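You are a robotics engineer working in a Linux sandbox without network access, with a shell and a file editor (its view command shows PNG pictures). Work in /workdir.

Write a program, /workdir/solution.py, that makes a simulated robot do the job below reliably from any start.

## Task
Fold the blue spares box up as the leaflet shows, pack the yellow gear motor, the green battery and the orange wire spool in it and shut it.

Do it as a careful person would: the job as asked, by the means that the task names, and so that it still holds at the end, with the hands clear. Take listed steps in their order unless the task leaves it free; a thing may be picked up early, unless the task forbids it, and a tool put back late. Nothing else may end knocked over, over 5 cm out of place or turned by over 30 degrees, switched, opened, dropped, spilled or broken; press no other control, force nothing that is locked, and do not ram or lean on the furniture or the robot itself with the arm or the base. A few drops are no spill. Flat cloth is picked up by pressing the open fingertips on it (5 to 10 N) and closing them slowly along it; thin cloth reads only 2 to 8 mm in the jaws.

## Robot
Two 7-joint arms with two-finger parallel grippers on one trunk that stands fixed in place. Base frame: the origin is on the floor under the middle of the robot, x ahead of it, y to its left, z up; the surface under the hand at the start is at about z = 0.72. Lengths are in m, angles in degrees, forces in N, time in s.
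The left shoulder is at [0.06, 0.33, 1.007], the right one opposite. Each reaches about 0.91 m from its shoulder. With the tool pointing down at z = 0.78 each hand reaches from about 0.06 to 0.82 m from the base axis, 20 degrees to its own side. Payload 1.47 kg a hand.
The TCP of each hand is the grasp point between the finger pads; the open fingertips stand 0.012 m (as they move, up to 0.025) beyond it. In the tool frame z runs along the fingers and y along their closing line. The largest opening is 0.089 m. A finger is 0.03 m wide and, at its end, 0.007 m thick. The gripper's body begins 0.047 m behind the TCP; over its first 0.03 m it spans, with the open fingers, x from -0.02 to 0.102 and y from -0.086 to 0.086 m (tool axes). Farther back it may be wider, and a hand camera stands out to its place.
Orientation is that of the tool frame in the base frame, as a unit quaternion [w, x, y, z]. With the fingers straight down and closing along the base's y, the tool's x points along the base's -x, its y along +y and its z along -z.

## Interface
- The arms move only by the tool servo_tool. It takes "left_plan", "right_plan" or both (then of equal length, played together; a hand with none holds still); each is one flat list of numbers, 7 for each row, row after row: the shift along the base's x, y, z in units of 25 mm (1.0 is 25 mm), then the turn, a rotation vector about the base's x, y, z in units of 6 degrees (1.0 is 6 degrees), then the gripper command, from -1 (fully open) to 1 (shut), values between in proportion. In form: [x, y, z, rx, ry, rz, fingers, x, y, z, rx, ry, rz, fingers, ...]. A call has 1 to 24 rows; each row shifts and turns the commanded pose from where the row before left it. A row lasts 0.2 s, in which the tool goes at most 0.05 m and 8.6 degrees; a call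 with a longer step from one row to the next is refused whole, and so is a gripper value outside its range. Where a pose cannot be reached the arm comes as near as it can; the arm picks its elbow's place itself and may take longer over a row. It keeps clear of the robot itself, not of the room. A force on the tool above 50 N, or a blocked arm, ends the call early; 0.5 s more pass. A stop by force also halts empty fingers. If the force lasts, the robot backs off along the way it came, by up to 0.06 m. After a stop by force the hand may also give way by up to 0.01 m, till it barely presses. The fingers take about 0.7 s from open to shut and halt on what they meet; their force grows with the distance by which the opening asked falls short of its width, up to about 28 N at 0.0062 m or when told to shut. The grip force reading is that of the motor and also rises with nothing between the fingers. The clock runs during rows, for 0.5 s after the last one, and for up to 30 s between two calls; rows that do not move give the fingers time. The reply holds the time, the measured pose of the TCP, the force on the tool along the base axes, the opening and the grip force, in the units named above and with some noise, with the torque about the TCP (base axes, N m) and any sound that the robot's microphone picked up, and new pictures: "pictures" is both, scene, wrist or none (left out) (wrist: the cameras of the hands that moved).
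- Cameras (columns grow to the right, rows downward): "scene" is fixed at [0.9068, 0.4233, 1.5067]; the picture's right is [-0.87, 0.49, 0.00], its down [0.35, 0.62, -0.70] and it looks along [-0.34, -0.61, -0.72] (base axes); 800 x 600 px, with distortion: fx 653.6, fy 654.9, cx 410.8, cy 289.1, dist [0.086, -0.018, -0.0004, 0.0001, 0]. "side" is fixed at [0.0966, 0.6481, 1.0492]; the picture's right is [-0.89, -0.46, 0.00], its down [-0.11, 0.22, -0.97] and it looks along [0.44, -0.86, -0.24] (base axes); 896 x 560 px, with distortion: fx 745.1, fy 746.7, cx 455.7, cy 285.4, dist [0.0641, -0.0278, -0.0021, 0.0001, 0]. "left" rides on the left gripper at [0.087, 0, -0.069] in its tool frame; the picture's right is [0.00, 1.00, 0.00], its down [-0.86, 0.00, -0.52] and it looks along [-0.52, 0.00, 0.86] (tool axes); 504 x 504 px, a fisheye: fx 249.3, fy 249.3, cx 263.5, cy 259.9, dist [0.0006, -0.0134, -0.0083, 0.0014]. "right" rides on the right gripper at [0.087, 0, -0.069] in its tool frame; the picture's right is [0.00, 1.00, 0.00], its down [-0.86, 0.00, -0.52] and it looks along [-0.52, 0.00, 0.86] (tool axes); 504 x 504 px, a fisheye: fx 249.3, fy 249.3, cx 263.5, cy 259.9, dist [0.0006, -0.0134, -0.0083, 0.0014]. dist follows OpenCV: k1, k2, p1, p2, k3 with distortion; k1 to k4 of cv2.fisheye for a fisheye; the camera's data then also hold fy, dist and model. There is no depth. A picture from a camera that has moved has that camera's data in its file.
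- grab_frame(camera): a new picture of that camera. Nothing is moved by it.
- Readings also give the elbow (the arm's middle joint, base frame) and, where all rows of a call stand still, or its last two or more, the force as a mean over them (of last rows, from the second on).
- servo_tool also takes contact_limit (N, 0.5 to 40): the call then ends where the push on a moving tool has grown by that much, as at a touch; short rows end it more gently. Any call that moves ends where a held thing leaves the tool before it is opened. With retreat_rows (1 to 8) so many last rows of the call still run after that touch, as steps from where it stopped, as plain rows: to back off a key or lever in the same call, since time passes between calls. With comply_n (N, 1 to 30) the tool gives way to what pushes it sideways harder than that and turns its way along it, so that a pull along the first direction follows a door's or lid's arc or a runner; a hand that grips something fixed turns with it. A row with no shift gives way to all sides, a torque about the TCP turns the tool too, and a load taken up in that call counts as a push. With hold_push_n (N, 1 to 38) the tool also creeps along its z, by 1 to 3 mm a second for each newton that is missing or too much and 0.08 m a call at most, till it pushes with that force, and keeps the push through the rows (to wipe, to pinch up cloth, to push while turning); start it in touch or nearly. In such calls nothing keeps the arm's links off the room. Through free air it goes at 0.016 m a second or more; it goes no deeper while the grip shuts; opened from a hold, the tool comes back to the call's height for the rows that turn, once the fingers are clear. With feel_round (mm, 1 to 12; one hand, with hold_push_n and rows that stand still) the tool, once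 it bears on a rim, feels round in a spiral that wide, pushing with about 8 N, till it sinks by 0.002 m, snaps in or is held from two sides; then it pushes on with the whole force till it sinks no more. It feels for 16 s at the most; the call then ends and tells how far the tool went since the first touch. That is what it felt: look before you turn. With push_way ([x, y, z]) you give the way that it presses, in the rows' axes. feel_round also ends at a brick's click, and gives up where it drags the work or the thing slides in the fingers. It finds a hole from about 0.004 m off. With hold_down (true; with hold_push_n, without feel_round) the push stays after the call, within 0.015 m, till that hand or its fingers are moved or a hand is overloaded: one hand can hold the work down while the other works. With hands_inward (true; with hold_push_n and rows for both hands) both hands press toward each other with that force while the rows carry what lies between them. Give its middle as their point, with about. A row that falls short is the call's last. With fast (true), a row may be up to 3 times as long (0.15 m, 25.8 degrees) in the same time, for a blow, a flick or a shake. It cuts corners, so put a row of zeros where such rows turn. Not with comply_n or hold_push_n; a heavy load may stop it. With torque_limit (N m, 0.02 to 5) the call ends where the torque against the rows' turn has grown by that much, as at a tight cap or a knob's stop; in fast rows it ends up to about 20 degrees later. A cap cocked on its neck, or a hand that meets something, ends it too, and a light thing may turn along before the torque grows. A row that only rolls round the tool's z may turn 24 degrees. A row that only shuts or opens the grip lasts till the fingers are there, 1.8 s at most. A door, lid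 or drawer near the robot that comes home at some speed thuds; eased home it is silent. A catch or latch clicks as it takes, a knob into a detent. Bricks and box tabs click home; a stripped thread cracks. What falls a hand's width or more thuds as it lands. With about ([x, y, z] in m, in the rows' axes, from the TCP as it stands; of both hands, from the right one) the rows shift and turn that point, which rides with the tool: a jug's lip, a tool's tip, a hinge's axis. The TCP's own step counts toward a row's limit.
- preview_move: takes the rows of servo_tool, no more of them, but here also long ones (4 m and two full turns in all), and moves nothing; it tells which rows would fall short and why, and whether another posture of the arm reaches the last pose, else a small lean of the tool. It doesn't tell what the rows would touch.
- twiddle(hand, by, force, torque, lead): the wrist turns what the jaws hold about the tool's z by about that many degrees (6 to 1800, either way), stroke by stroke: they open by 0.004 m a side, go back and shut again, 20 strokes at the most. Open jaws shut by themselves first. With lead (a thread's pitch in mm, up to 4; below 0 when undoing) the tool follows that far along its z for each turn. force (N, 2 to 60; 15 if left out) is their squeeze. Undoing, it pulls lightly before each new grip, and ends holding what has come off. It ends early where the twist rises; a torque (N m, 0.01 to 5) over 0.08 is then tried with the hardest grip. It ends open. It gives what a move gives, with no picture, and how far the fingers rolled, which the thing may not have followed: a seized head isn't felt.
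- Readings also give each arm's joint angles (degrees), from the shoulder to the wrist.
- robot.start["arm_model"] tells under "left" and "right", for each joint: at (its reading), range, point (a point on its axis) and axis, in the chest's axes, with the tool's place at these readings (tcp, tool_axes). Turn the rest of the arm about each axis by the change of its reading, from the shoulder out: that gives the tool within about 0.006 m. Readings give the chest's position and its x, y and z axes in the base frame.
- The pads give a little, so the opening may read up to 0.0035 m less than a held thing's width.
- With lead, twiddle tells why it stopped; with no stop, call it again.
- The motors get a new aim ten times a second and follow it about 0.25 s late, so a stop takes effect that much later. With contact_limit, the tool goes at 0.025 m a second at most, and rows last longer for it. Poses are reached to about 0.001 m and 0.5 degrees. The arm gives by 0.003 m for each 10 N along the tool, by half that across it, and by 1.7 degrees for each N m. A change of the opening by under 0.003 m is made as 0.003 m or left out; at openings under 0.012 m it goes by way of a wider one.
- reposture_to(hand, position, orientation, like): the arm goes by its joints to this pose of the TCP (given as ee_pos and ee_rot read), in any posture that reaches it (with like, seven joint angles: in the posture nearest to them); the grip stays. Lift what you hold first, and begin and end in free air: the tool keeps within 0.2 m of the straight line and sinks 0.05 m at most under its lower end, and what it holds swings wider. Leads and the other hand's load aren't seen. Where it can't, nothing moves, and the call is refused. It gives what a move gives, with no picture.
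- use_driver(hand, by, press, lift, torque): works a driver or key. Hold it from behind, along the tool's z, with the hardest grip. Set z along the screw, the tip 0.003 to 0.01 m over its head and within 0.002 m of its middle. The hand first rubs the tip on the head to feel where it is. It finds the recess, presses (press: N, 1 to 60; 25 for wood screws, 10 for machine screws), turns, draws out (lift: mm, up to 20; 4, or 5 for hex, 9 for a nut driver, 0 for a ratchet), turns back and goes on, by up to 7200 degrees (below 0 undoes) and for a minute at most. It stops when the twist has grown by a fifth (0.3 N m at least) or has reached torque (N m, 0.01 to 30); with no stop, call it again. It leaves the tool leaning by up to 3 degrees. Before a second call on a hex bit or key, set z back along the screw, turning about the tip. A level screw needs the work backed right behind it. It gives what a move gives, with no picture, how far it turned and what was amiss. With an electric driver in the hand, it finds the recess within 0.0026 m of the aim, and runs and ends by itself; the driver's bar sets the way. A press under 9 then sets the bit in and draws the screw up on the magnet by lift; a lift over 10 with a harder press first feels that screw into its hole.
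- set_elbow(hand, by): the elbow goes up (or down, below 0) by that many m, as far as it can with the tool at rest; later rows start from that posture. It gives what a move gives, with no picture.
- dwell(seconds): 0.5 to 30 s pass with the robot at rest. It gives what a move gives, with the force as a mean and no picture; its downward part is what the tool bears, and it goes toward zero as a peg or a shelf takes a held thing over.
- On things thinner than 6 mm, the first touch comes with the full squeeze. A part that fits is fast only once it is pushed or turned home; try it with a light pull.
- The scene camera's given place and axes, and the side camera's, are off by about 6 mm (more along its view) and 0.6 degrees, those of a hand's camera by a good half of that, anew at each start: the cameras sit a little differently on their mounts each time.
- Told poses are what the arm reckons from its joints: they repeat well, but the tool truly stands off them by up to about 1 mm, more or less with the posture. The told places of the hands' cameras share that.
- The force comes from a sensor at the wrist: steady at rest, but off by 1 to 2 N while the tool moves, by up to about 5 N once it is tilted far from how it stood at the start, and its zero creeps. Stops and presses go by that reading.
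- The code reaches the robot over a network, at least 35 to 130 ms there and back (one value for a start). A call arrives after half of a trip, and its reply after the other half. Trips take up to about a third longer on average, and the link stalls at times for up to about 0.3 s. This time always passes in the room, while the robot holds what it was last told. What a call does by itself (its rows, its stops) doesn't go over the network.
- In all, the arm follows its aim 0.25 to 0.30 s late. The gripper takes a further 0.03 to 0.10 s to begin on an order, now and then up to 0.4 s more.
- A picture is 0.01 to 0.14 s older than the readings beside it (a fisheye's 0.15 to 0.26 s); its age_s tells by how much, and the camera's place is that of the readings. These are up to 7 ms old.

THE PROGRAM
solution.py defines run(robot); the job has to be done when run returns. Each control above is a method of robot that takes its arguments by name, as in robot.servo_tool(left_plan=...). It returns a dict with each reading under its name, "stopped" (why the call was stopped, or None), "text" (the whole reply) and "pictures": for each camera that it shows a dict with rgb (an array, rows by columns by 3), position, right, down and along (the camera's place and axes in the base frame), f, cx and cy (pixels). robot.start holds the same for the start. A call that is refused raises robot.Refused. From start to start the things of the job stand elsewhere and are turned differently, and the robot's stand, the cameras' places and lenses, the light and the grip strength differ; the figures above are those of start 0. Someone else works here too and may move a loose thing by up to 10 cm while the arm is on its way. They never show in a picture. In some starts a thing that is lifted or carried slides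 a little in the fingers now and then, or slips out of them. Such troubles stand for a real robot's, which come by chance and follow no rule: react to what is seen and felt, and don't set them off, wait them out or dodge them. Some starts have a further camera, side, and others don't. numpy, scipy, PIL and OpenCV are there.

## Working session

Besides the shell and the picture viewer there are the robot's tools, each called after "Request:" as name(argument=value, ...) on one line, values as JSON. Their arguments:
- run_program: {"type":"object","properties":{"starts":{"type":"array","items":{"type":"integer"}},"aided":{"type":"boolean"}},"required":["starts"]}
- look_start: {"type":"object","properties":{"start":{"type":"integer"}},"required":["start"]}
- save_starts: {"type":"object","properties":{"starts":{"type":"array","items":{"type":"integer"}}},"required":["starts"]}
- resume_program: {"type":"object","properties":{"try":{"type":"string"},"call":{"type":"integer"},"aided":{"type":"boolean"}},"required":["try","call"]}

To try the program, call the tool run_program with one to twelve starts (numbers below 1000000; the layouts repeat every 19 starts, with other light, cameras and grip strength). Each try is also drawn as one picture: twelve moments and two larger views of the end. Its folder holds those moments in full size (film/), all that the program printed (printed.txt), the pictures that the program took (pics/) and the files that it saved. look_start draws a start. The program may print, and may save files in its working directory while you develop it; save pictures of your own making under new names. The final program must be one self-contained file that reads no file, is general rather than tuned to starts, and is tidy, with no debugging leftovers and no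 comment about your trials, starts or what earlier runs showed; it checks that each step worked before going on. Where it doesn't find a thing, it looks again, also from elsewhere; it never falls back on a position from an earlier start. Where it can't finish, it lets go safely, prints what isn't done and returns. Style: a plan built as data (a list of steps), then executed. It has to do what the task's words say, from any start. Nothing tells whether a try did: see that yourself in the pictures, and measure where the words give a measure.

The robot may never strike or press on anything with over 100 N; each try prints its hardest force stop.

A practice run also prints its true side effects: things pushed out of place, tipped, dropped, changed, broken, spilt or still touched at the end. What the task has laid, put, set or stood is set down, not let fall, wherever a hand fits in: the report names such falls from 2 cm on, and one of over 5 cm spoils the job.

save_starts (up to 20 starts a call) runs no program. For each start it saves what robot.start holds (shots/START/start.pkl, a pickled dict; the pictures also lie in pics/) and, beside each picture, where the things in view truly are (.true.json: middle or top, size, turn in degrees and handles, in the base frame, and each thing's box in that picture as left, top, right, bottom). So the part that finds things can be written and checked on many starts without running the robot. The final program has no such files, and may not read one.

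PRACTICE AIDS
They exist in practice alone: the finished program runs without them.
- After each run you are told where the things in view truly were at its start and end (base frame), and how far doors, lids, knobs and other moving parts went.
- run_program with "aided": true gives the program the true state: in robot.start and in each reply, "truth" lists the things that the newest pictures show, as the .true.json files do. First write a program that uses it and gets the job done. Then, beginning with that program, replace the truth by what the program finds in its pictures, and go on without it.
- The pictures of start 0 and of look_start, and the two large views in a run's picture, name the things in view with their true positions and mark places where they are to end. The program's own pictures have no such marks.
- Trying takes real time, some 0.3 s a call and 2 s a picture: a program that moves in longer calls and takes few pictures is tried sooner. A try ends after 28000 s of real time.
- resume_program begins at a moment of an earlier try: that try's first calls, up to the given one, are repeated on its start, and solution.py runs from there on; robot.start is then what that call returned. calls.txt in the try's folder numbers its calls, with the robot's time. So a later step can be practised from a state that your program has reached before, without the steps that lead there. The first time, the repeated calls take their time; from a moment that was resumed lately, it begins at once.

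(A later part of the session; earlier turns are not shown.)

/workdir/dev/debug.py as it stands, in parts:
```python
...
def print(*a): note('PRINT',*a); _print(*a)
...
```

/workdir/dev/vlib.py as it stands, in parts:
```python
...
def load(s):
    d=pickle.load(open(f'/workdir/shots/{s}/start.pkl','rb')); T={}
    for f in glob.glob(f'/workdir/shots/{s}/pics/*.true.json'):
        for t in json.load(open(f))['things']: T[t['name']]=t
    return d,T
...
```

View /workdir/runs/069_start128/film.png

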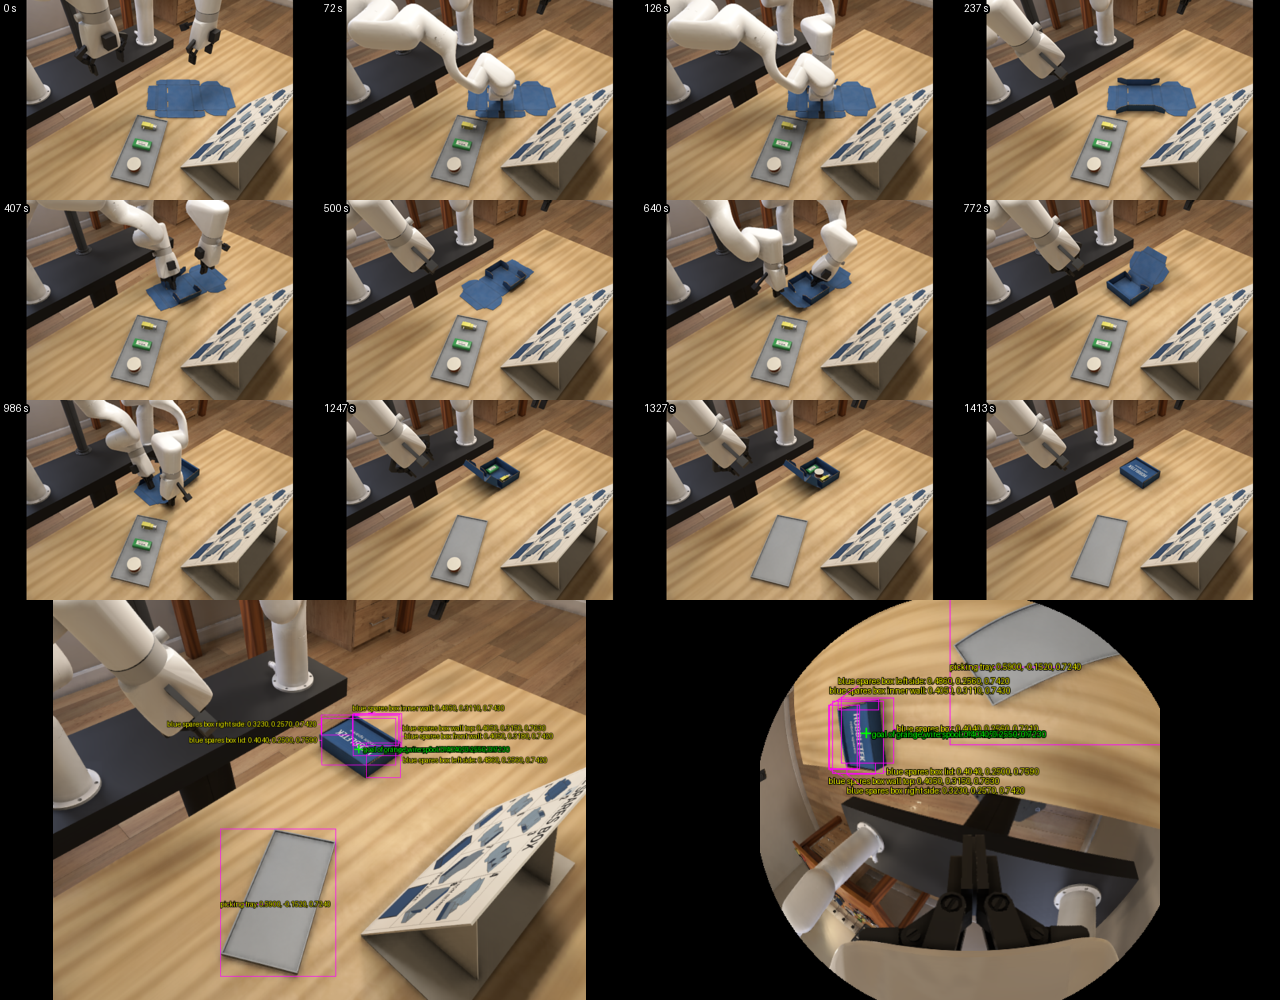

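```bash
cd /workdir && ls runs/069_start128 && wc -l runs/069_start128/calls.txt && awk 'NR>=690 && NR<=760' runs/069_start128/calls.txt | cut -c1-260; ls runs/069_start128/pics | tail -40
```

```text
calls.txt
film
film.png
pics
printed.txt
solution.py
794 runs/069_start128/calls.txt
690 1218.1 s servo_tool
691 1219.9 s servo_tool
692 1223.8 s servo_tool
693 1229.2 s servo_tool
694 1230.7 s servo_tool
695 1230.8 s grab_frame
696 1232.9 s servo_tool
697 1237.7 s servo_tool
698 1239.2 s servo_tool
699 1241.4 s servo_tool
700 1242.8 s reposture_to
701 1245.9 s reposture_to
702 1247.0 s dwell
703 1247.1 s grab_frame
704 1247.2 s grab_frame
705 1247.3 s grab_frame
706 1249.4 s reposture_to
707 1250.3 s servo_tool
708 1250.4 s grab_frame
709 1253.7 s reposture_to
710 1255.1 s reposture_to
711 1256.0 s servo_tool
712 1256.1 s grab_frame
713 1261.1 s reposture_to
714 1262.8 s servo_tool
715 1262.9 s grab_frame
716 1264.3 s servo_tool
717 1266.7 s servo_tool
718 1269.0 s servo_tool
719 1270.6 s servo_tool
720 1272.9 s servo_tool
721 1274.9 s reposture_to
722 1278.6 s reposture_to
723 1279.7 s dwell
724 1279.8 s grab_frame
725 1279.9 s grab_frame
726 1280.0 s grab_frame
727 1282.9 s reposture_to
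728 1283.7 s servo_tool
729 1283.8 s grab_frame
730 1286.7 s reposture_to
731 1288.9 s reposture_to
732 1289.8 s servo_tool
733 1289.9 s grab_frame
734 1292.6 s reposture_to
735 1295.0 s servo_tool
736 1295.1 s grab_frame
737 1296.5 s servo_tool
738 1298.9 s servo_tool
739 1300.8 s servo_tool
740 1304.6 s servo_tool
741 1310.1 s servo_tool
742 1311.5 s servo_tool
743 1311.6 s grab_frame
744 1313.7 s servo_tool
745 1318.6 s servo_tool
746 1320.0 s servo_tool
747 1322.3 s servo_tool
748 1323.7 s reposture_to
749 1326.2 s reposture_to
750 1327.3 s dwell
751 1327.4 s grab_frame
752 1327.6 s grab_frame
753 1327.7 s grab_frame
754 1329.7 s reposture_to
755 1330.6 s servo_tool
756 1330.7 s grab_frame
757 1334.4 s reposture_to
758 1336.1 s servo_tool
759 1336.2 s grab_frame
760 1338.2 s servo_tool
753_left.json
753_left.png
754_right.json
754_right.png
757_left.json
757_left.png
761_right.json
761_right.png
764_right.json
764_right.png
773_scene.json
773_scene.png
774_left.json
774_left.png
775_right.json
775_right.png
778_left.json
778_left.png
782_right.json
782_right.png
785_right.json
785_right.png
792_right.json
792_right.png
800_scene.json
800_scene.png
801_left.json
801_left.png
802_right.json
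802_right.png
805_left.json
805_left.png
808_left.json
808_left.png
842_scene.json
842_scene.png
843_left.json
843_left.png
844_right.json
844_right.png
```

```bash
cd /workdir && cat src/b_blank.py src/d_arms.py
```

```text
# ---------------------------------------------------------------- the box

CARD = 3.0
WALL = 44.0


def both_halves(half):
    return half + [(-x, y) for x, y in half[::-1]]


def left_and_right(name, parent, crease, outward, outline):
    return {f'{side} {name}': (parent.format(side), (sign * crease[0], crease[1]), 90 - sign * (90 - outward),
                               [(sign * x, y) for x, y in outline])
            for side, sign in (('right', 1), ('left', -1))}


# The flat blank, with the origin under the middle of its base and y toward the lid. For each panel:
# the panel that it hangs on, a point on its crease, the bearing in which it lies from there, and its outline.
PANELS = {
    'base': (None, (0, 0), 0, both_halves([(81.5, -61.5), (81.5, 61.5)])),
    **left_and_right('side', 'base', (81.5, 0), 0, [(81.5, -58.3), (121.5, -58.3), (121.5, 58.3), (81.5, 58.3)]),
    **left_and_right('front ear', '{} side', (81.5, -58.3), -90,
                     [(84.5, -58.3), (84.5, -110.8), (110, -110.8), (120, -90.8), (120, -58.3)]),
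    **left_and_right('back ear', '{} side', (81.5, 58.3), 90,
                     [(84.5, 58.3), (84.5, 106), (110, 106), (120, 86), (120, 58.3)]),
    'front wall': ('base', (0, -61.5), -90, both_halves([(81.5, -61.5), (81.5, -102.5)])),
    'wall top': ('front wall', (0, -102.5), -90, both_halves([(78, -102.5), (78, -109.2)])),
    'inner wall': ('wall top', (0, -109.2), -90,
                   both_halves([(77.7, -109.2), (75.5, -148), (62, -148), (60, -150.8), (30, -150.8), (28, -148)])),
    'back wall': ('base', (0, 61.5), 90, both_halves([(80.5, 61.5), (80.5, 102.6)])),
    'lid': ('back wall', (0, 102.6), 90, both_halves([(77, 102.6), (77, 215.5)])),
    **left_and_right('wing', 'lid', (77, 159.4), 0,
                     [(77, 108.2), (91, 115.7), (102, 129), (109.2, 145.7), (109.2, 195.7), (77, 208.7)]),
    'tuck': ('lid', (0, 215.5), 90, both_halves([(71.5, 215.5), (60.5, 247.5)])),
}


def panel_poses(shape):
    """Where each panel is, for the crease angles in `shape` (flat where it has none)."""
    poses = {None: SAME}
    for name, (parent, crease, outward, _) in PANELS.items():
        poses[name] = poses[parent] @ turn((sin(outward), -cos(outward), 0), shape.get(name, 0), (*crease, CARD / 2))
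    return np.array([poses[name] for name in PANELS])


def trace(outline):
    """Points along a polygon, each with the direction of its edge."""
    corners, points = np.array(outline, float), []
    for a, b in zip(corners, np.roll(corners, -1, 0)):
        count = int(norm(b - a) / 5) + 1
        points += [(*(a + (b - a) * (k + 0.5) / count), *unit(b - a)) for k in range(count)]
    return np.array(points)


def sample_blank():
    """Points along the panels' outlines and points spread over the panels, each after its panel's index."""
    rim, faces = [], []
    for index, (_, _, _, outline) in enumerate(PANELS.values()):
        corners = np.float32(outline)
        rim += [(index, *point) for point in trace(outline)]
        grid = [np.linspace(low + 2, high - 2, int((high - low) / 16) + 2) for low, high in zip(corners.min(0), corners.max(0))]
        faces += [(index, *point) for point in itertools.product(*grid)
                  if cv2.pointPolygonTest(corners, np.float32(point), False) >= 0]
    return np.array(rim), np.array(faces)


RIM, FACES = sample_blank()


def folded(shape, samples, height=CARD / 2):
    """The samples of the flat blank, at a height in the card, where they lie in a folded shape."""
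    flat = np.c_[samples[:, 1:3], np.broadcast_to(height, len(samples)), np.ones(len(samples))]
    return np.einsum('nij,nj->ni', panel_poses(shape)[samples[:, 0].astype(int)], flat)[:, :3]


def hover_height(shape):
    return max(110, folded(shape, RIM)[:, 2].max() + 45)


# ---------------------------------------------------------------- the arms

SHOULDER = {'left': np.array([60.0, 330, 1007]), 'right': np.array([60.0, -330, 1007])}
OTHER = {'left': 'right', 'right': 'left'}
RIGHT_LIMIT = -480    # no arm goes farther to the right, where a wall may stand
TIP = 24.3
WIDE = 88.8
UPPER_ARM, FOREARM, WRIST_OFFSET, HAND_LENGTH = 297.7, 351.2, 76.0, 247.0 + TIP

# Balls (x, y, z, radius) that cover a shut hand, in its own frame.
HAND_BALLS = np.array([
    (0, 0, -16, 16), (0, 0, -48, 26), (0, 27, -74, 26), (0, -27, -74, 26), (0, 18, -108, 36),
    (0, -18, -108, 36), (-45, 0, -115, 22), (-45, 0, -140, 22), (94, 0, -105, 32), (65, 0, -140, 28),
    (0, 0, -145, 50), (0, 0, -190, 48), (0, 0, -235, 48), (0, 0, -275, 50)], float)
ARM_RADII = np.r_[HAND_BALLS[:, 3], 55, 50, 50, 50, 50, 55, 62, 62]


def nearest_side(point):
    return min(SHOULDER, key=lambda side: norm(point - SHOULDER[side]))


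def posture(side, poses):
    """Elbow-up postures for a stack of poses: joint angles, reach to spare and the covering balls' centres."""
    along, camera = poses[..., :3, 2], poses[..., :3, 0]
    flange = poses[..., :3, 3] - HAND_LENGTH * along - SHOULDER[side]
    forearm = unit(flange)
    for _ in range(4):
        outward = unit(forearm - dot(forearm, along)[..., None] * along)
        wrist = flange - WRIST_OFFSET * outward
        ahead, span = unit(wrist * (1, 1, 0)), norm(wrist)
        slope = bearing(wrist[..., 2], dot(wrist, ahead))
        upper, lower = (slope + sign * np.degrees(np.arccos(np.clip((a * a + span ** 2 - b * b) / (2 * a * span), -1, 1)))
                        for sign, a, b in ((-1, UPPER_ARM, FOREARM), (1, FOREARM, UPPER_ARM)))
        pitch = lower + 12.75
        forearm = sin(pitch)[..., None] * ahead + cos(pitch)[..., None] * Z
    elbow = UPPER_ARM * (sin(upper)[..., None] * ahead + cos(upper)[..., None] * Z)
    level, bend = np.cross(Z, ahead), unit(np.cross(forearm, along))
    sign = 1 if side == 'right' else -1
    joints = np.stack([
        sign * bearing(ahead[..., 0], ahead[..., 1]), upper - 10.16, 0 * span, pitch - upper + 10.16,
        sign * bearing(dot(level, bend), dot(np.cross(level, bend), forearm)),
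        np.degrees(np.arccos(np.clip(dot(forearm, along), -1, 1))),
        sign * bearing(dot(outward, camera), dot(np.cross(outward, camera), along))], -1)
    links = [wrist - back * forearm for back in (0, 60, 120, 180, 240, 300)] + [elbow, 0.7 * elbow]
    balls = np.concatenate([carry(poses, HAND_BALLS[:, :3]), np.stack(links, -2) + SHOULDER[side]], -2)
    return joints, UPPER_ARM + FOREARM - span, balls


class Hand:
    """One arm. Its poses and forces are given in `frame`; `roll` tells how the hand is turned over."""

    def __init__(self, rig, side):
        self.rig, self.side = rig, side
        self.frame = self.roll = SAME
        self.zero = np.zeros(3)
        self.gap = self.opening()
        self.aim = self.held_at = self.measured()
        self.relief = None    # the opening and the poses by which the hand lets go of what it holds

    def use(self, frame=SAME, flipped=False):
        self.frame, self.roll = frame, roll_for(frame, flipped)

    def reading(self, name):
        return np.array(self.rig.reply[f'{self.side}_{name}'], float)

    def opening(self):
        return 1000 * float(self.reading('finger_gap'))

    def measured(self):
        pose = shift(*1000 * self.reading('ee_pos'))
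        pose[:3, :3] = Rotation.from_quat(np.roll(self.reading('ee_rot'), -1)).as_matrix()
        return pose @ shift(z=TIP)

    def local(self, pose):
        return inv(self.frame) @ pose @ self.roll

    def point(self, corner=0):
        """Where the fingertips' point at `corner` along the tool's x is."""
        return (self.local(self.measured()) @ shift(corner))[:3, 3]

    def push(self):
        name = 'mean force' if f'{self.side}_mean force' in self.rig.reply else 'ft_force'
        return self.reading(name)

    def tare(self):
        self.zero = self.push()

    def force(self):
        return (self.push() - self.zero) @ self.frame[:3, :3]

    def move(self, *poses, step=40, rest=0, gap=None, **options):
        """Go through the poses in straight lines. Tells whether a touch ended the way early."""
        self.gap = self.gap if gap is None else gap
        grip = 1 - 2 * self.gap / WIDE
        rows, aims, last = [], [], self.aim @ shift(z=-TIP)
        for pose in poses:
            goal = self.frame @ pose @ self.roll @ shift(z=-TIP)
            way = goal[:3, 3] - last[:3, 3]
            spin = Rotation.from_matrix(goal[:3, :3] @ last[:3, :3].T).as_rotvec(degrees=True)
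            count = int(max(norm(way) / step, norm(spin) / 8) + 0.999) or 1
            for _ in range(count):
                last = shift(*way / count) @ turn(spin, 1 / count, last[:3, 3]) @ last
                rows.append([*way / count / 25, *spin / count / 6, grip])
                aims.append(last)
        rows += [[0] * 6 + [grip]] * rest
        aims += [last] * rest
        for first in range(0, len(rows), 24):
            plan = [float(value) for row in rows[first:first + 24] for value in row]
            stopped = self.rig.call('servo_tool', **{self.side + '_plan': plan}, **options)['stopped']
            self.aim = self.measured() if stopped else aims[first:first + 24][-1] @ shift(z=TIP)
            if stopped and 'contact_limit' in options:
                return True
            if stopped:
                raise Setback(f'the {self.side} arm was stopped: {stopped}')
        return False

    def nudge(self, x=0, y=0, z=0, **options):
        return self.move(shift(x, y, z) @ self.local(self.aim), **options)

    def swing(self, goal):
        centre = goal @ shift(z=-TIP)
        stopped = self.rig.call('reposture_to', hand=self.side, position=(centre[:3, 3] / 1000).tolist(),
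                                orientation=np.roll(Rotation.from_matrix(goal[:3, :3]).as_quat(), 1).tolist(),
                                like=posture(self.side, goal)[0].tolist())['stopped']
        self.aim = self.measured()
        if stopped:
            raise Setback(f'the {self.side} arm was stopped: {stopped}')

    def draw_back(self):
        """A little higher and nearer to the place before the shoulder."""
        home = 70 * unit((SHOULDER[self.side] + 200 * X - self.aim[:3, 3]) * (1, 1, 0))
        self.move(self.local(shift(*home[:2], np.clip(980 - self.aim[2, 3], 0, 70)) @ self.aim), step=25)

    def fly(self, pose):
        """Go through free air to a pose, in the elbow-up posture. While there is no way, the hands that are free draw back."""
        goal = self.frame @ pose @ self.roll
        for _ in range(2):
            with suppress(Setback):
                return self.swing(goal)
            for hand in self.rig.hands.values():
                if not hand.relief:
                    hand.draw_back()
        self.swing(goal)


def roll_for(frame, flipped):
    """The hand is the same turned by half a turn or mirrored, but for the side that its camera is on."""
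    return (MIRROR_Y if np.linalg.det(frame) < 0 else SAME) @ (HALF_TURN if flipped else SAME)


class Rig:
    """The robot, with its last reply and its two hands."""

    def __init__(self, robot):
        self.robot, self.reply = robot, robot.start
        self.clicks = 0
        self.hands = {side: Hand(self, side) for side in SHOULDER}

    def call(self, control, **arguments):
        try:
            self.reply = getattr(self.robot, control)(**arguments)
        except self.robot.Refused as reason:
            raise Setback(f'{control} was refused: {reason}') from None
        self.clicks += sum(line.count('click') for line in re.findall('heard:.*', self.reply['text']))
        return self.reply

    def wait(self, seconds):
        self.call('dwell', seconds=seconds)
```

```bash
cd /workdir && python3 - <<'E'
from PIL import Image, ImageDraw
p='runs/069_start128/pics/'
names=['761_right','764_right','782_right','785_right']
W=Image.new('RGB',(504*2,504*2))
for i,n in enumerate(names):
    im=Image.open(p+n+'.png').convert('RGB'); ImageDraw.Draw(im).text((5,5),n,fill=(255,0,0))
    W.paste(im,((i%2)*504,(i//2)*504))
W.save('tmp.png')
import json
for n in names:
    d=json.load(open(p+n+'.json')); print(n,d['position'])
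E
grep -n "PARTS = " -A8 src/c_vision.py
```

```text
761_right [0.627, -0.2066, 1.0293]
764_right [0.5591, -0.1779, 0.8995]
782_right [0.6321, -0.2231, 1.0294]
785_right [0.6854, -0.2031, 0.8994]
222:PARTS = {
223-    'yellow gear motor': Part(yellow, 61, 22, [(yellow, (7, 25), oblong(-9.5, 9.5, -30.5, 17.5)),
224-                                               (pale, (15,), np.r_[oblong(11, 18, -23, -17), oblong(-18, -11, -23, -17)][::2])]),
225-    'green battery': Part(green, 68, 19, [(green, (5, 22), oblong(-18.5, 18.5, -34, 34))]),
226-    'orange wire spool': Part(orange, 48, 28, [(pale, (32,), trace([(24 * cos(a), 24 * sin(a)) for a in range(0, 360, 10)]))],
227-                              0.85, range(0, 360, 30)),
228-}
229-
230-
```

View /workdir/tmp.png

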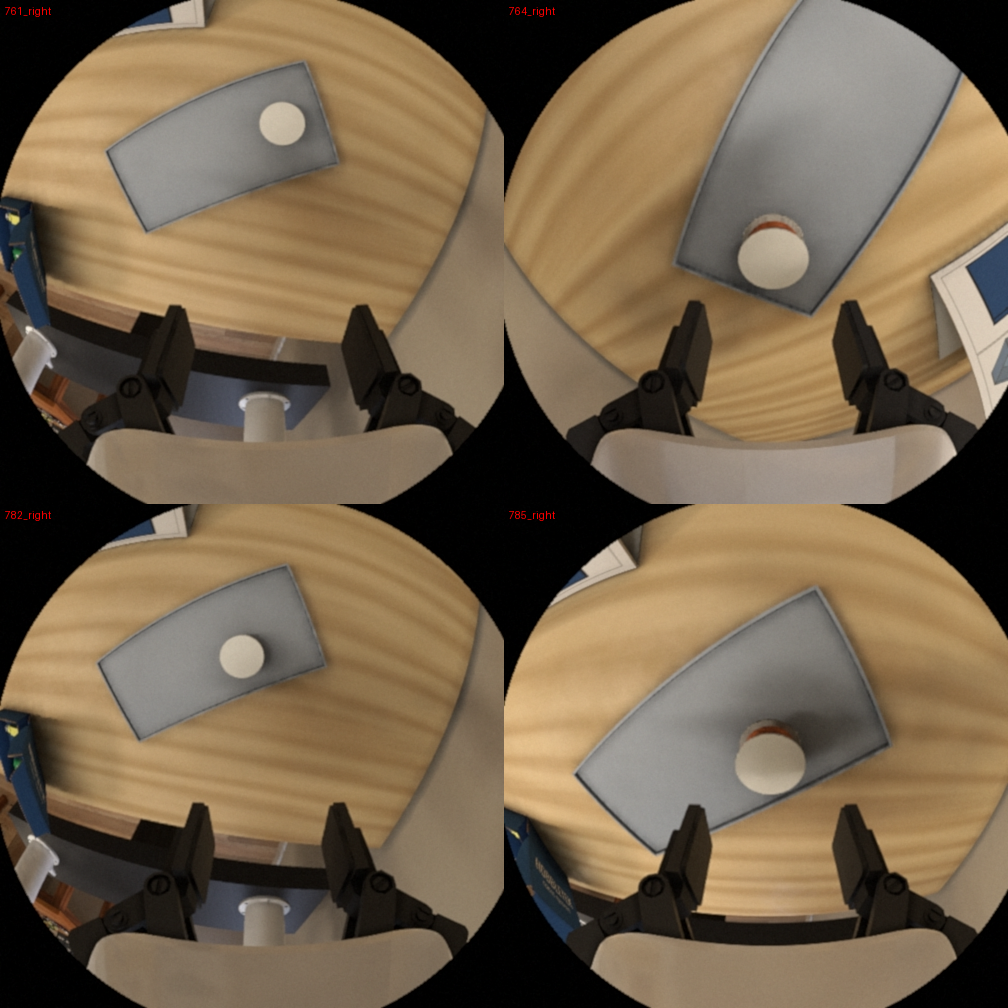

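```bash
cd /workdir && cat src/a_geometry.py | head -30; cat src/f_job.py src/i_plan.py
```

```text
"""Fold the blue spares box, pack the three parts into it and shut it.

Lengths are in mm and angles in degrees. A pose is a 4x4 matrix; a hand's pose is that of the
middle of its shut fingertips, with z along the fingers and x toward its camera.
"""
import itertools
import re
from contextlib import suppress
from dataclasses import dataclass, field
from functools import partial

import cv2
import numpy as np
from scipy import ndimage
from scipy.spatial.transform import Rotation


class Setback(Exception):
    """A step did not go as it should."""


# ---------------------------------------------------------------- geometry

X, Y, Z = np.eye(3)
SAME = np.eye(4)
MIRROR_X = np.diag([-1.0, 1, 1, 1])
MIRROR_Y = np.diag([1.0, -1, 1, 1])
HALF_TURN = MIRROR_X @ MIRROR_Y
inv = np.linalg.inv



# ---------------------------------------------------------------- the job

HOLD_DOWN = {'hold_down': True, 'push_way': [0, 0, -1]}


class Job:
    """What is known about the box, and the looks and moves that all steps share."""

    def __init__(self, robot):
        self.rig = Rig(robot)
        self.hands = self.rig.hands
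        self.cameras = {name: Camera() for name in ('scene', 'left', 'right')}
        self.place, self.shape, self.room = shift(450, 50, TABLE_HEIGHT), {}, None
        self.hover = hover_height(self.shape)
        self.packed = []

    def view(self, name):
        return View(self.cameras[name], self.rig.robot.grab_frame(camera=name)['pictures'][name])

    def middle(self):
        points = carry(self.place, folded(self.shape, RIM))
        return np.r_[(points.min(0) + points.max(0))[:2] / 2, self.place[2, 3]]

    def withdraw(self, hand):
        """Let go and rise clear of the box."""
        hand.use()
        if hand.relief:
            gap, poses, hand.relief = *hand.relief, None
            if gap:
                hand.move(rest=3, gap=gap)
            hand.move(*poses, step=10)
        rise = self.place[2, 3] + self.hover - hand.measured()[2, 3]
        if rise > 5:
            hand.nudge(z=rise, step=30, rest=1)
        hand.aim = hand.measured()

    def park(self, hand, away=330):
        """Wait beside the box, looking at it."""
        self.withdraw(hand)
        x, y, table = self.middle()
        sign = np.sign(SHOULDER[hand.side][1])
        pose = tool((np.clip(x - 20, 330, 420), np.clip(y + sign * away, RIGHT_LIMIT + 170, 580), table + 250), 0, 22, sign * 90)
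        if norm(hand.aim[:3, 3] - pose[:3, 3]) > 30:
            hand.fly(pose)

    def retire(self, hand):
        """Leave the whole table to the other hand."""
        self.withdraw(hand)
        hand.fly(ASIDE[hand.side])

    def park_both(self, away=330):
        """One arm may have to wait till the other is out of its way."""
        for hand in 2 * list(self.hands.values()):
            with suppress(Setback):
                self.park(hand, away)

    def look_down(self, hand, spot, camera):
        """A picture from above a point of the table, with the hand's camera turned by so much from straight ahead."""
        shoulder = SHOULDER[hand.side]
        pose = tool(spot + max(215, self.hover) * Z, bearing(*(spot - shoulder)[:2]) + camera, corner=87)
        pose[1, 3] = max(pose[1, 3], RIGHT_LIMIT + 100)
        out = (pose[:3, 3] - shoulder) * (1, 1, 0)
        hand.use()
        hand.fly(shift(*-unit(out) * max(0, norm(out) - 590)) @ pose)
        hand.move(rest=1)
        return self.view(hand.side)

    def survey(self):
        """Find the flat blank, feel the table's height, set the cameras right by the blank and map the table."""
        for hand in self.hands.values():
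            hand.move(rest=1, gap=0)
        self.park_both()
        self.place = search([self.view(name) for name in self.cameras], {}, self.place[2, 3], range(0, 360, 5))
        self.park_both()
        views, middle = [self.view(name) for name in self.cameras], self.middle()
        for side, hand in self.hands.items():
            views += [self.look_down(hand, middle + y * Y, camera) for y, camera in ((0, -90), (-150, 0), (150, 0), (0, 90))]
            if side == nearest_side(middle):
                hand.move(tool(middle + 30 * Z, bearing(*hand.aim[:2, 0])), rest=2)
                if not hand.nudge(z=-55, step=3, contact_limit=4):
                    raise Setback('no table was felt under the blank')
                table = hand.point()[2] - CARD
            self.park(hand)
        self.place = search(views, {}, table, range(0, 360, 3))
        self.place = fit(views, self.place, {}, cameras=list(self.cameras.values()), reaches=(12, 8, 5, 3, 2, 2))[0]
        if not all(matches([view], self.place, {}, 0) for view in views) or not matches(views, self.place, {}, 1000):
            self.cameras = {name: Camera() for name in self.cameras}
            raise Setback('the pictures do not agree on where the blank lies')
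        self.room = Room(views, self.place)

    def guess_shape(self, views, place, step, smooth):
        """After a step its creases may stand at any angle; if it went smoothly, those that it aimed at are the likeliest."""
        aimed = step.result(self.shape)

        def likelihood(shape):
            surprise = sum(abs(shape[name] - angle) for name, angle in aimed.items())
            return sum(view.overlap(place, shape) for view in views) - 25 * smooth * surprise ** 0.5

        names = [name for name, (_, slack) in step.folds.items() if slack]
        scans = [np.linspace(-24 * ('ear' in name), 108, (45, 28, 10)[len(names) - 1]) for name in names]
        guesses = [{**aimed, **dict(zip(names, angles))} for angles in itertools.product(*scans)]
        return max(aimed, {**dict.fromkeys(aimed, 0), **self.shape}, *guesses, key=likelihood)

    def look(self, step=None, smooth=True):
        """From the sides: where the box is and, after a step, how its creases stand."""
        for away, doubt in ((330, 0.12), (420, 0.25), (270, 0.4)):
            self.park_both(away)
            self.rig.wait(0.5)
            views = [self.view(name) for name in self.cameras]
            for lost in (False, True):
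                shape = step.result(self.shape) if step and smooth else self.shape
                place = search(views, shape, self.place[2, 3], range(0, 360, 4)) if lost else self.place
                place = fit(views, place, shape, reaches=(10, 6, 4))[0]
                shape = self.guess_shape(views, place, step, smooth) if step else shape
                place, shape = fit(views, place, shape, list(shape), reaches=(5, 3, 2, 2))
                if matches(views, place, shape, 120, doubt):
                    moved = [*(step.folds if step else ()), 'back wall', 'lid']
                    self.place = place
                    self.shape = {name: shape[name] if name in moved else self.shape[name] for name in shape}
                    self.hover = hover_height(self.shape)
                    return
        raise Setback('the box is not to be made out')

    def sight(self, hand):
        """See with a hand's own camera that nobody has moved the box."""
        views = [self.view(hand.side)]
        place, shape = fit(views, self.place, self.shape, list(self.shape), reaches=(8, 5, 3, 2))
        if norm(place[:3, 3] - self.place[:3, 3]) > 13 or not matches(views, place, shape, 0, 0.18, 8):
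            raise Setback('the box is not where it was')

    def approach(self, hand, frame, flipped, pose, gap=0):
        """Fly to above a pose in a frame on the box."""
        hand.use(self.place @ frame, flipped)
        hand.fly(above(pose, self.shape))
        hand.move(rest=2, gap=gap)
        hand.tare()
        if not self.hands[OTHER[hand.side]].relief:
            self.sight(hand)

    def descend(self, hand, pose):
        """Down to a pose that should be free, slowly from the height of the walls on."""
        hand.move(shift(z=max(0, WALL + 12 - pose[2, 3])) @ pose, step=25)
        if hand.move(pose, step=5, contact_limit=6):
            raise Setback('something is in the way')

    def hold_down(self, hand, stand, newtons):
        """Press the box on the table, giving way to the sideways force that builds up. An arm far out may not bear it all."""
        self.descend(hand, shift(z=7) @ stand)
        if not hand.move(shift(z=-7) @ stand, step=2, contact_limit=3):
            raise Setback('the box was not felt under the holding hand')
        hand.relief = 0, [shift(z=newtons / 2.6 + 3) @ hand.aim]
        for force in (newtons, 0.8 * newtons, 0.6 * newtons):
            with suppress(Setback):
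                for share in (0.4, 0.75, 1, 1):
                    hand.nudge(*hand.force()[:2] / 1.6 * (share > 0.4), rest=3, hold_push_n=share * force, **HOLD_DOWN)
                hand.held_at = hand.measured()
                return
        raise Setback('the box cannot be held down')

    def follow(self, hand, holder):
        """Shift a hand's frame by as much as the box has slid under the holding hand."""
        hand.frame = shift(*(holder.measured() - holder.held_at)[:2, 3]) @ hand.frame
        holder.held_at = holder.measured()

    def pinch(self, hand, pose, thickness=CARD):
        """Shut the fingers on a wall."""
        self.descend(hand, pose)
        hand.relief = hand.gap, []
        hand.move(rest=5, gap=0)
        if hand.opening() > thickness + 5:
            raise Setback('the fingers did not shut on the wall')

    def slide(self, steps):
        """Slide the box to where the steps go best: by a standing side or, with none and without turning, under the fingertips."""
        sides = [frame for name, frame in SIDES.items() if self.shape.get(name, 0) > 72]
        frames, grip = (sides, shift(z=15 * bool(self.packed)) @ SIDE_GRIP) if sides else ([SAME, turn(Z, 90)], tool((0, 0, 9)))
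        plan = plan_slide(steps, self.shape, self.room, self.place, [frame @ grip for frame in frames], bool(sides))
        if plan:
            index, side, flipped, path = plan
            hand = self.hands[side]
            self.retire(self.hands[OTHER[side]])
            self.approach(hand, frames[index], flipped, grip, 34)
            poses = [inv(hand.frame) @ place @ frames[index] @ grip for place in path]
            if sides:
                self.pinch(hand, grip)
                hand.move(*[shift(z=1.5) @ pose for pose in [grip] + poses], poses[-1], step=22, rest=1)
            else:
                self.descend(hand, grip)
                hand.nudge(z=-20, step=2, contact_limit=3)
                down = shift(z=hand.point()[2] - grip[2, 3])
                hand.move(*[down @ pose for pose in 6 * [grip] + poses], step=14, rest=1, hold_push_n=9)
            self.place = path[-1]
            self.withdraw(hand)
            self.look()

    def attempt(self, step, later, failed):
        """One go at a step, if possible in a fair way that has not failed yet. `failed` takes note of the way."""
        def ways():
            return [(merit[0], key, stand[0], flipped[0])
                    for key, merit, stand, flipped in choices(step, self.shape, self.room, self.place[None])]

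        def appeal(way):
            return min(way[0], 0.3), min(way[0], 1.5) - 0.5 * failed.count(way[1])

        if max(way[0] for way in ways()) < (FAIR if len(failed) < 2 else 2 * FAIR):
            self.slide([step] + later)
        _, key, stand, helper_flipped = max(ways(), key=appeal)
        failed.append(key)
        index, side, flipped = key
        frame, worker, helper = step.frames[index], self.hands[side], self.hands[OTHER[side]]
        self.hover = max(self.hover, hover_height(step.result(self.shape)))
        try:
            if step.hold:
                self.approach(helper, frame, False, stand)
                self.hold_down(helper, stand, step.hold[2])
            step.work(self, Crew(step, frame, worker, flipped, helper, helper_flipped))
        finally:
            for hand in (worker, helper):
                self.withdraw(hand)


@dataclass
class Crew:
    """Which hand does what in a step, and in which frame on the box."""
    step: Step
    frame: np.ndarray
    worker: Hand
    flipped: bool
    helper: Hand
    helper_flipped: bool


# ---------------------------------------------------------------- the plan

def flap_step(crease, frame, width, push, lever, most, slack, hold, others=(), meanwhile=()):
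    way = [finger(width + 8, 0), behind_flap(90, width, lever), behind_flap(most, width, lever)]
    return Step(f'fold the {crease}', partial(fold_flap, width=width, push=push, lever=lever, most=most), [frame], way, hold,
                folds={crease: (0.595 * most, slack), **dict(others)}, meanwhile=dict(meanwhile))


def back_step(name, length, may_flip):
    return Step(name, fold_back, [BACK], raising(length), assist=[on_front(0), on_front(10)],
                folds={'back wall': (45, 20), 'lid': (1, 20)}, may_flip=may_flip)


HALVES = {'right': SAME, 'left': MIRROR_X}
ENDS = {'front': (MIRROR_Y, 154), 'back': (SAME, 170)}
BACKS = [across @ BACK for across in HALVES.values()]
LID_FLAT = {'back wall': 0, 'lid': 0}

SIDE_STEPS = [flap_step(f'{half} side', SIDES[f'{half} side'], 40, 13, 30, 149, 10, (-108, 0, 30),
                        {f'{half} {end} ear': (-20, None) for end in ENDS}) for half in HALVES]
LATER_STEPS = [
    *[Step(f'fold the {half} {end} ear in', partial(fold_ear, most=most), [across @ along @ shift(82, 58.5)],
           [behind_ear(angle) for angle in (-38, 60, most)], (-100, -88, 30),
           folds={f'{half} {end} ear': (90, 25), f'{half} side': (84, None)})
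      for end, (along, most) in ENDS.items() for half, across in HALVES.items()],
    *[Step(f'square the {name}', square_side, [frame], [SIDE_GRIP], folds={name: (88, 8)}) for name, frame in SIDES.items()],
    Step('roll the front wall over and lock it', lock_front, [across @ hinge(-ROLL_AT, -61.5, -90) for across in HALVES.values()],
         [finger(97, 0), finger(-6, 66), finger(-60, 22), finger(-38, 4)], (-97, ROLL_AT - 14, 36), [on_wall_top(-6, 44)],
         {'front wall': (90, 10), 'wall top': (85, 90), 'inner wall': (95, 90)}, clicks=2),
    back_step('fold the back wall up', 186, False),
    Step('lay the lid back', lay_back, [BACK], [on_lid(75, 140), on_lid(0, 80)], (-70, 0, 25),
         folds={'back wall': (6, -14), 'lid': (6, -14)}),
    *[flap_step(f'{half} wing', across @ hinge(77, 171, 0), 32, 15, 24, 156, 9, (-96, -4, 34), meanwhile=LID_FLAT)
      for half, across in HALVES.items()],
    flap_step('tuck', hinge(0, 215.5, 90), 32, 17, 24, 98, 14, (-68, 0, 34), meanwhile=LID_FLAT),
    back_step('stand the back wall up again', 154, True),
    *[Step(f'pack the {name}', pack, [SAME], [slot], part=name) for name, slot in SLOTS.items()],
    Step('shut the lid', shut, BACKS, [SWING[0], SWING[10], over_lid(80)],
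         assist=[BACKSTOP, before_tuck(-49, 46.5)], folds={'back wall': (90, 12), 'lid': (90, 12), 'tuck': (88, None)}),
]


def perform(job, step, later):
    """Do a step and see that it worked, with a few more goes if it did not."""
    failed, job.rig.clicks = [], 0
    for _ in range(4):
        trouble = None
        try:
            job.attempt(step, later, failed)
        except Setback as setback:
            trouble = str(setback)
        if step.clicks:
            trouble = None if job.rig.clicks >= step.clicks else trouble or 'the tabs did not click home'
        job.look(step, smooth=not trouble)
        if step.part:
            trouble = None if lies_inside(job, step.part) else trouble or f'the {step.part} does not lie in its place'
            job.packed += [step.part] * (not trouble)
        for name, (angle, slack) in step.folds.items():
            if slack and (angle - job.shape[name]) / slack > 1:
                trouble = trouble or f'the {name} stands at {job.shape[name]:.0f} degrees'
        if not trouble:
            return
        print(f'{step.name}: {trouble}')
    raise Setback(trouble)


def find_blank(job):
    for tries_left in (2, 1, 0):
        try:
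            return job.survey()
        except Setback as setback:
            print(f'find the blank: {setback}')
            if not tries_left:
                raise


def run(robot):
    job = Job(robot)
    plan = SIDE_STEPS + LATER_STEPS
    try:
        find_blank(job)
        plan[:2] = sorted(SIDE_STEPS, key=lambda step: -merits([step], {}, job.room, job.place[None]).item())
        while plan:
            perform(job, plan[0], plan[1:])
            plan.pop(0)
    except Setback as setback:
        print(f'Stopped because {setback}. Not done:', '; '.join(step.name for step in plan))
```

```bash
cd /workdir && cat src/g_folding.py; python3 -m pyflakes solution.py 2>&1 | head; cmp solution.py final_069.py && echo same
```

```text
# ---------------------------------------------------------------- folding

def hinge(x, y, outward):
    """A frame on a crease, with x pointing out over its flap."""
    return shift(x, y) @ turn(Z, outward)


SIDES = {'right side': hinge(81.5, 0, 0), 'left side': MIRROR_X @ hinge(81.5, 0, 0)}
SIDE_GRIP = tool((0, 0, 18), 90)


def finger(out, up):
    """Upright shut fingers whose inner corner is at a place in a crease's frame."""
    return tool((out, 0, up), 0, 1.5, 180, -15)


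def behind_flap(angle, width, lever):
    """The fingers behind a flap that stands at an angle: first against its edge, then on its back."""
    c, s = cos(angle), sin(angle)
    if angle <= 90:
        return finger((width - 3) * c + 1.5 * s, max(4, 1.5 + width * s - (width - lever)))
    return finger(lever * c + 1.5 * s, 1.5 + lever * s - 1.5 * c)


def press_on_edge(hand, width, grip):
    """Slide the fingers inward along the table till they press on the edge of a flap with the force `grip`."""
    aim = np.array([width + 3.0, 0])
    for _ in range(10):
        hand.move(finger(*aim), step=3, rest=2)
        push, _, load = hand.force()
        if push > grip - 1.5:
            break
        aim += -min(3.5, (grip - push) / 1.5), np.clip((load - 1) / 3.5, -0.7, 1)
    if push < 1.5:
        raise Setback('the edge of the flap was not felt')


def drag_up(hand, width, push, angle, top):
    """Lift the pressed edge by friction from one angle to another, or till it slips off. Tells the angle reached."""
    touch, force = hand.point(-15)[::2], hand.force()[::2]
    angle = max(angle, np.degrees(np.arccos(min(1, (touch[0] + 3) / width))))
    pivot = touch - width * np.array([cos(angle), sin(angle)])
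    for count in range(30):
        if angle > top:
            break
        stride = 3 if count < 2 else 4 + width / 22
        wanted = max(push, 9) if count < 2 else np.interp(angle, (25, 50), (push, max(0.4 * push, min(push, 4))))
        heading = angle + np.degrees(stride / width / 2)
        out = np.array([cos(angle), sin(angle)])
        x, z = stride * np.array([-sin(heading), cos(heading)]) - out * np.clip((wanted - force @ out) / 2, -2, 2)
        hand.nudge(x, 0, z, step=stride / 2 + 0.1, rest=2)
        force = hand.force()[::2]
        if norm(force) < 1:
            break
        angle = bearing(*hand.point(-15)[::2] - pivot)
    return angle


def lift_edge(job, crew, width, push, top):
    """Raise a flap that lies on the table. A low first lift leaves its edge in the air, where the next gets a safer hold.

    The hand's frame is set right by where the table and the flat flap's edge are felt.
    """
    hand, reached = crew.worker, 0
    job.descend(hand, finger(width + 8, 6))
    hand.move(rest=2)
    hand.tare()
    if not hand.move(finger(width + 8, -6), step=2, contact_limit=4):
        raise Setback('no table was felt beside the flap')
    hand.frame = hand.frame @ shift(z=hand.point(-15)[2])
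    for count in range(4):
        press_on_edge(hand, width, max(push, 9))
        job.follow(hand, crew.helper)
        if count == 0 and all(job.shape.get(name, 0) < 10 for name in crew.step.folds):
            hand.frame = hand.frame @ shift(np.clip(hand.point(-15)[0] - width - 0.3, -4, 4))
        reached = max(reached, drag_up(hand, width, push, 0.3 * reached, top if reached > 20 else 0.6 * top))
        job.follow(hand, crew.helper)
        if reached > top:
            return reached
        hand.move(finger(width + 8, hand.point(-15)[2]), finger(width + 8, 1), step=12)
    raise Setback('the fingers slip off the edge of the flap')


def fold_flap(job, crew, width, push, lever, most):
    """Lift a flap and bend it over to the angle `most`, from where it springs back to six tenths of that."""
    hand, (crease, *_) = crew.worker, crew.step.folds
    job.approach(hand, crew.frame, crew.flipped, crew.step.way[0])
    angle = job.shape.get(crease, 0) - 12
    if angle < 15:
        angle = lift_edge(job, crew, width, push, 45)
    else:
        job.descend(hand, shift(6) @ behind_flap(angle, width, lever))

    def sweep(start, end, **guard):
        way = [behind_flap(a, width, lever) for a in np.linspace(start, end, int(abs(end - start) / 8) + 2)]
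        if hand.move(*way, rest=1, **guard):
            raise Setback('the flap is stuck')
        return end

    angle = sweep(angle, most + 3, contact_limit=24)
    for _ in range(5):
        job.follow(hand, crew.helper)
        corner = hand.point(-15)[::2] - (0, 1.5)
        short = most - bearing(*corner) - np.degrees(1.5 / norm(corner))
        if short < 1:
            break
        angle = sweep(angle, angle + min(8, 1.3 * short))
    job.rig.wait(7)
    sweep(angle, 0.5 * most)


def behind_ear(angle, off=0):
    """The fingers behind an ear, in a frame on its crease whose y points along the unfolded ear.

    They rise as the ear crosses the base, and so draw its lower edge clear of the slots.
    """
    return tool((turn(Z, angle) @ (16 + off, 30, np.interp(angle, (50, 120), (6, 15)), 1))[:3], 90, 3, 0)


def fold_ear(job, crew, most):
    hand = crew.worker
    job.approach(hand, crew.frame, crew.flipped, crew.step.way[0])
    job.descend(hand, behind_ear(-38, 7))
    if hand.move(*[behind_ear(angle) for angle in np.linspace(-38, most, 23)], rest=1, contact_limit=8):
        raise Setback('the ear is caught')
    job.rig.wait(6)
    hand.move(*[behind_ear(angle) for angle in np.linspace(most, 80, 9)], behind_ear(80, 3))


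def square_side(job, crew):
    """The ears push a side outward as they go in; held upright for a while, it stays so."""
    hand = crew.worker
    job.approach(hand, crew.frame, crew.flipped, SIDE_GRIP, 34)
    job.pinch(hand, shift(2) @ SIDE_GRIP)
    job.rig.wait(5)


ROLL = [(-14, 63), (-22, 56), (-30, 50), (-42, 47), (-53, 46), (-60, 42), (-62, 33), (-60, 22), (-57, 12), (-54, 5)]
ROLL_AT = 42


def on_wall_top(out, up):
    return tool((out, ROLL_AT + 68, up), 90, 20, 90, 15)


def over_front(angle, kink):
    """The way of the fingers that rolls the front wall over from an angle, with its inner wall bent on by `kink`.

    They keep well below the flap's edge and rise with it till the wall is upright.
    """
    angles = np.linspace(min(angle, 88), 88, 10)
    crease = WALL * np.array([cos(angles), sin(angles)])
    edge = crease + WALL * np.array([cos(angles + kink), sin(angles + kink)])
    heights = max(4, crease[1, 0] - 8) + np.maximum.accumulate(edge[1]) - edge[1, 0]
    upright = [*zip(np.maximum(crease[0], edge[0]) + 1.5, np.minimum(heights, 35))]
    slant = np.clip(80 + kink, 100, 175)
    out, up = -4 + 22 * cos(slant), 48 + 22 * sin(slant)
    return upright + [(2.5, 45), (0, 51), (out, up)] + [corner for corner in ROLL if corner[0] < out - 4 and corner[1] <= up]


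def lock_front(job, crew):
    """Roll the front wall over the ears, push its inner wall home, and press the tabs into their slots."""
    hand, helper = crew.worker, crew.helper
    job.approach(hand, crew.frame, crew.flipped, crew.step.way[0])
    angle, *kinks = (job.shape.get(name, 0) for name in crew.step.folds)
    if angle + sum(kinks) / 2 < 15:
        lift_edge(job, crew, 89.3, 4.5, 55)
        job.rig.wait(3)
        angle = max(angle, 14)
    way = over_front(angle, sum(kinks))
    job.descend(hand, finger(97, way[0][1]))
    if hand.move(*[finger(*corner) for corner in way], step=4, rest=1, contact_limit=26) and hand.point(15)[2] > 20:
        raise Setback('the inner wall is caught')
    aim = np.array([-51.0, 4.5])
    for _ in range(15):
        hand.move(finger(*aim), step=2, rest=2)
        job.follow(hand, helper)
        (out, _, up), (push, _, load) = hand.point(15), hand.force()
        if push < -26 or out > (-7.5 if push < -5 else -3):
            break
        aim += 3, np.clip((load + 0.1 * push) / 4, -1, 1.5 * (up < 13))
    if out < -11 or push > -5:
        raise Setback('the inner wall does not go home')
    hand.relief = 0, [hand.frame @ finger(out - 34, aim[1] + rise) @ hand.roll for rise in (4, 12)]
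    hand.move(rest=8, hold_push_n=20, **HOLD_DOWN)
    if job.rig.clicks < crew.step.clicks:
        press_tabs(job, crew)


def press_tabs(job, crew):
    """While one hand keeps the inner wall home, the other presses on the wall's top."""
    hand, helper = crew.worker, crew.helper
    job.park(helper)
    hand.relief = 0, [hand.frame @ shift(-6, 0, 10) @ inv(hand.frame) @ hand.aim]
    helper.use(hand.frame, crew.helper_flipped)
    out = hand.point(15)[0] + 3
    helper.fly(above(on_wall_top(out, 56), job.shape))
    helper.move(on_wall_top(out, 56), step=20, rest=2)
    helper.tare()
    helper.move(on_wall_top(out, 38), step=3, contact_limit=5)
    for _ in range(10):
        if job.rig.clicks >= crew.step.clicks or helper.force()[2] > 36:
            break
        helper.nudge(z=-2.5, rest=2)
    job.withdraw(helper)


BACK = hinge(0, 61.5, 90)


def under_lid(angle, radius, lean=42):
    """Leaning fingers behind the back wall and the lid, at an angle and a distance from the back wall's crease."""
    return tool((radius * cos(angle) + 1.5 * sin(angle), 0, 1.5 + radius * sin(angle)), 0, lean, 0, -15)


def on_front(tilt):
    """The fingers round the locked front wall, with the box tipped forward on its lower edge."""
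    return turn(Y, -tilt, (-124.5, 0, 0)) @ tool((-119.7, 0, 20), 90)


def raising(length):
    """The way of the fingers that raise a lid of this length. They keep near its end while its edge rides on them."""
    return [under_lid(*spot) for spot in ((5.5, 200, 35), (8, length - 14, 35), (30, length - 19), (45, length - 29),
                                          (58, length - 39), (70, 95), (78, 70), (85, 52), (96, 47))]


def fold_back(job, crew):
    """Tip the box till the fingers get under the lid, set it down again, and push the back wall upright."""
    hand, helper, way = crew.worker, crew.helper, crew.step.way
    job.approach(helper, crew.frame, crew.helper_flipped, on_front(0), 34)
    job.pinch(helper, on_front(0), 3 * CARD)
    job.approach(hand, crew.frame, crew.flipped, way[0])
    job.descend(hand, way[0])
    helper.move(on_front(5), on_front(10), step=2, rest=1)
    hand.relief = 0, [hand.frame @ pose @ hand.roll for pose in (way[4], under_lid(25, 200))]
    blocked = hand.move(way[1], step=5, contact_limit=10)
    helper.move(on_front(5), on_front(0), step=2)
    if blocked or hand.move(*way[2:], step=5, contact_limit=12) and hand.point(-15)[0] > 6:
        raise Setback('the back wall is stuck')
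    job.rig.wait(4)
    hand.move(*way[-2:4:-1], step=10)


def on_lid(angle, radius):
    """Upright fingers on the inside of the lid."""
    return tool((radius * cos(angle), 0, CARD + radius * sin(angle)), 180, corner=15)


def lay_back(job, crew):
    """Lay the lid on the table again, so that its flaps can be folded there."""
    hand = crew.worker
    angle = job.shape['back wall'] + job.shape['lid'] + 12
    job.approach(hand, crew.frame, crew.flipped, on_lid(angle, 140))
    hand.move(*[on_lid(a, 140) for a in np.linspace(angle, min(angle, 35), 6)], on_lid(8, 85), step=15)
    hand.move(on_lid(-3, 80), step=3, contact_limit=7)
    job.rig.wait(8)


def before_tuck(y, up, lean=6):
    """The helping fingers in front of the box, with their near corner at a place of the box's y."""
    return tool((y - 61.5, -22, up), 180, lean, 180, -15)


BACKSTOP = before_tuck(-57, 45, 30)


def backstop(job, crew):
    """Rest the helping hand on the front wall's outer edge, so that the box can be pushed from behind."""
    helper = crew.helper
    job.approach(helper, crew.frame, crew.helper_flipped, BACKSTOP)
    job.descend(helper, shift(z=11) @ BACKSTOP)
    if not helper.move(shift(z=-7) @ BACKSTOP, step=2, contact_limit=4):
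        raise Setback('the front wall was not felt')
    helper.relief = 0, [helper.frame @ before_tuck(-100, 62, 30) @ helper.roll]
    helper.nudge(z=-5, rest=1)
python3.13: No module named pyflakes
same
```

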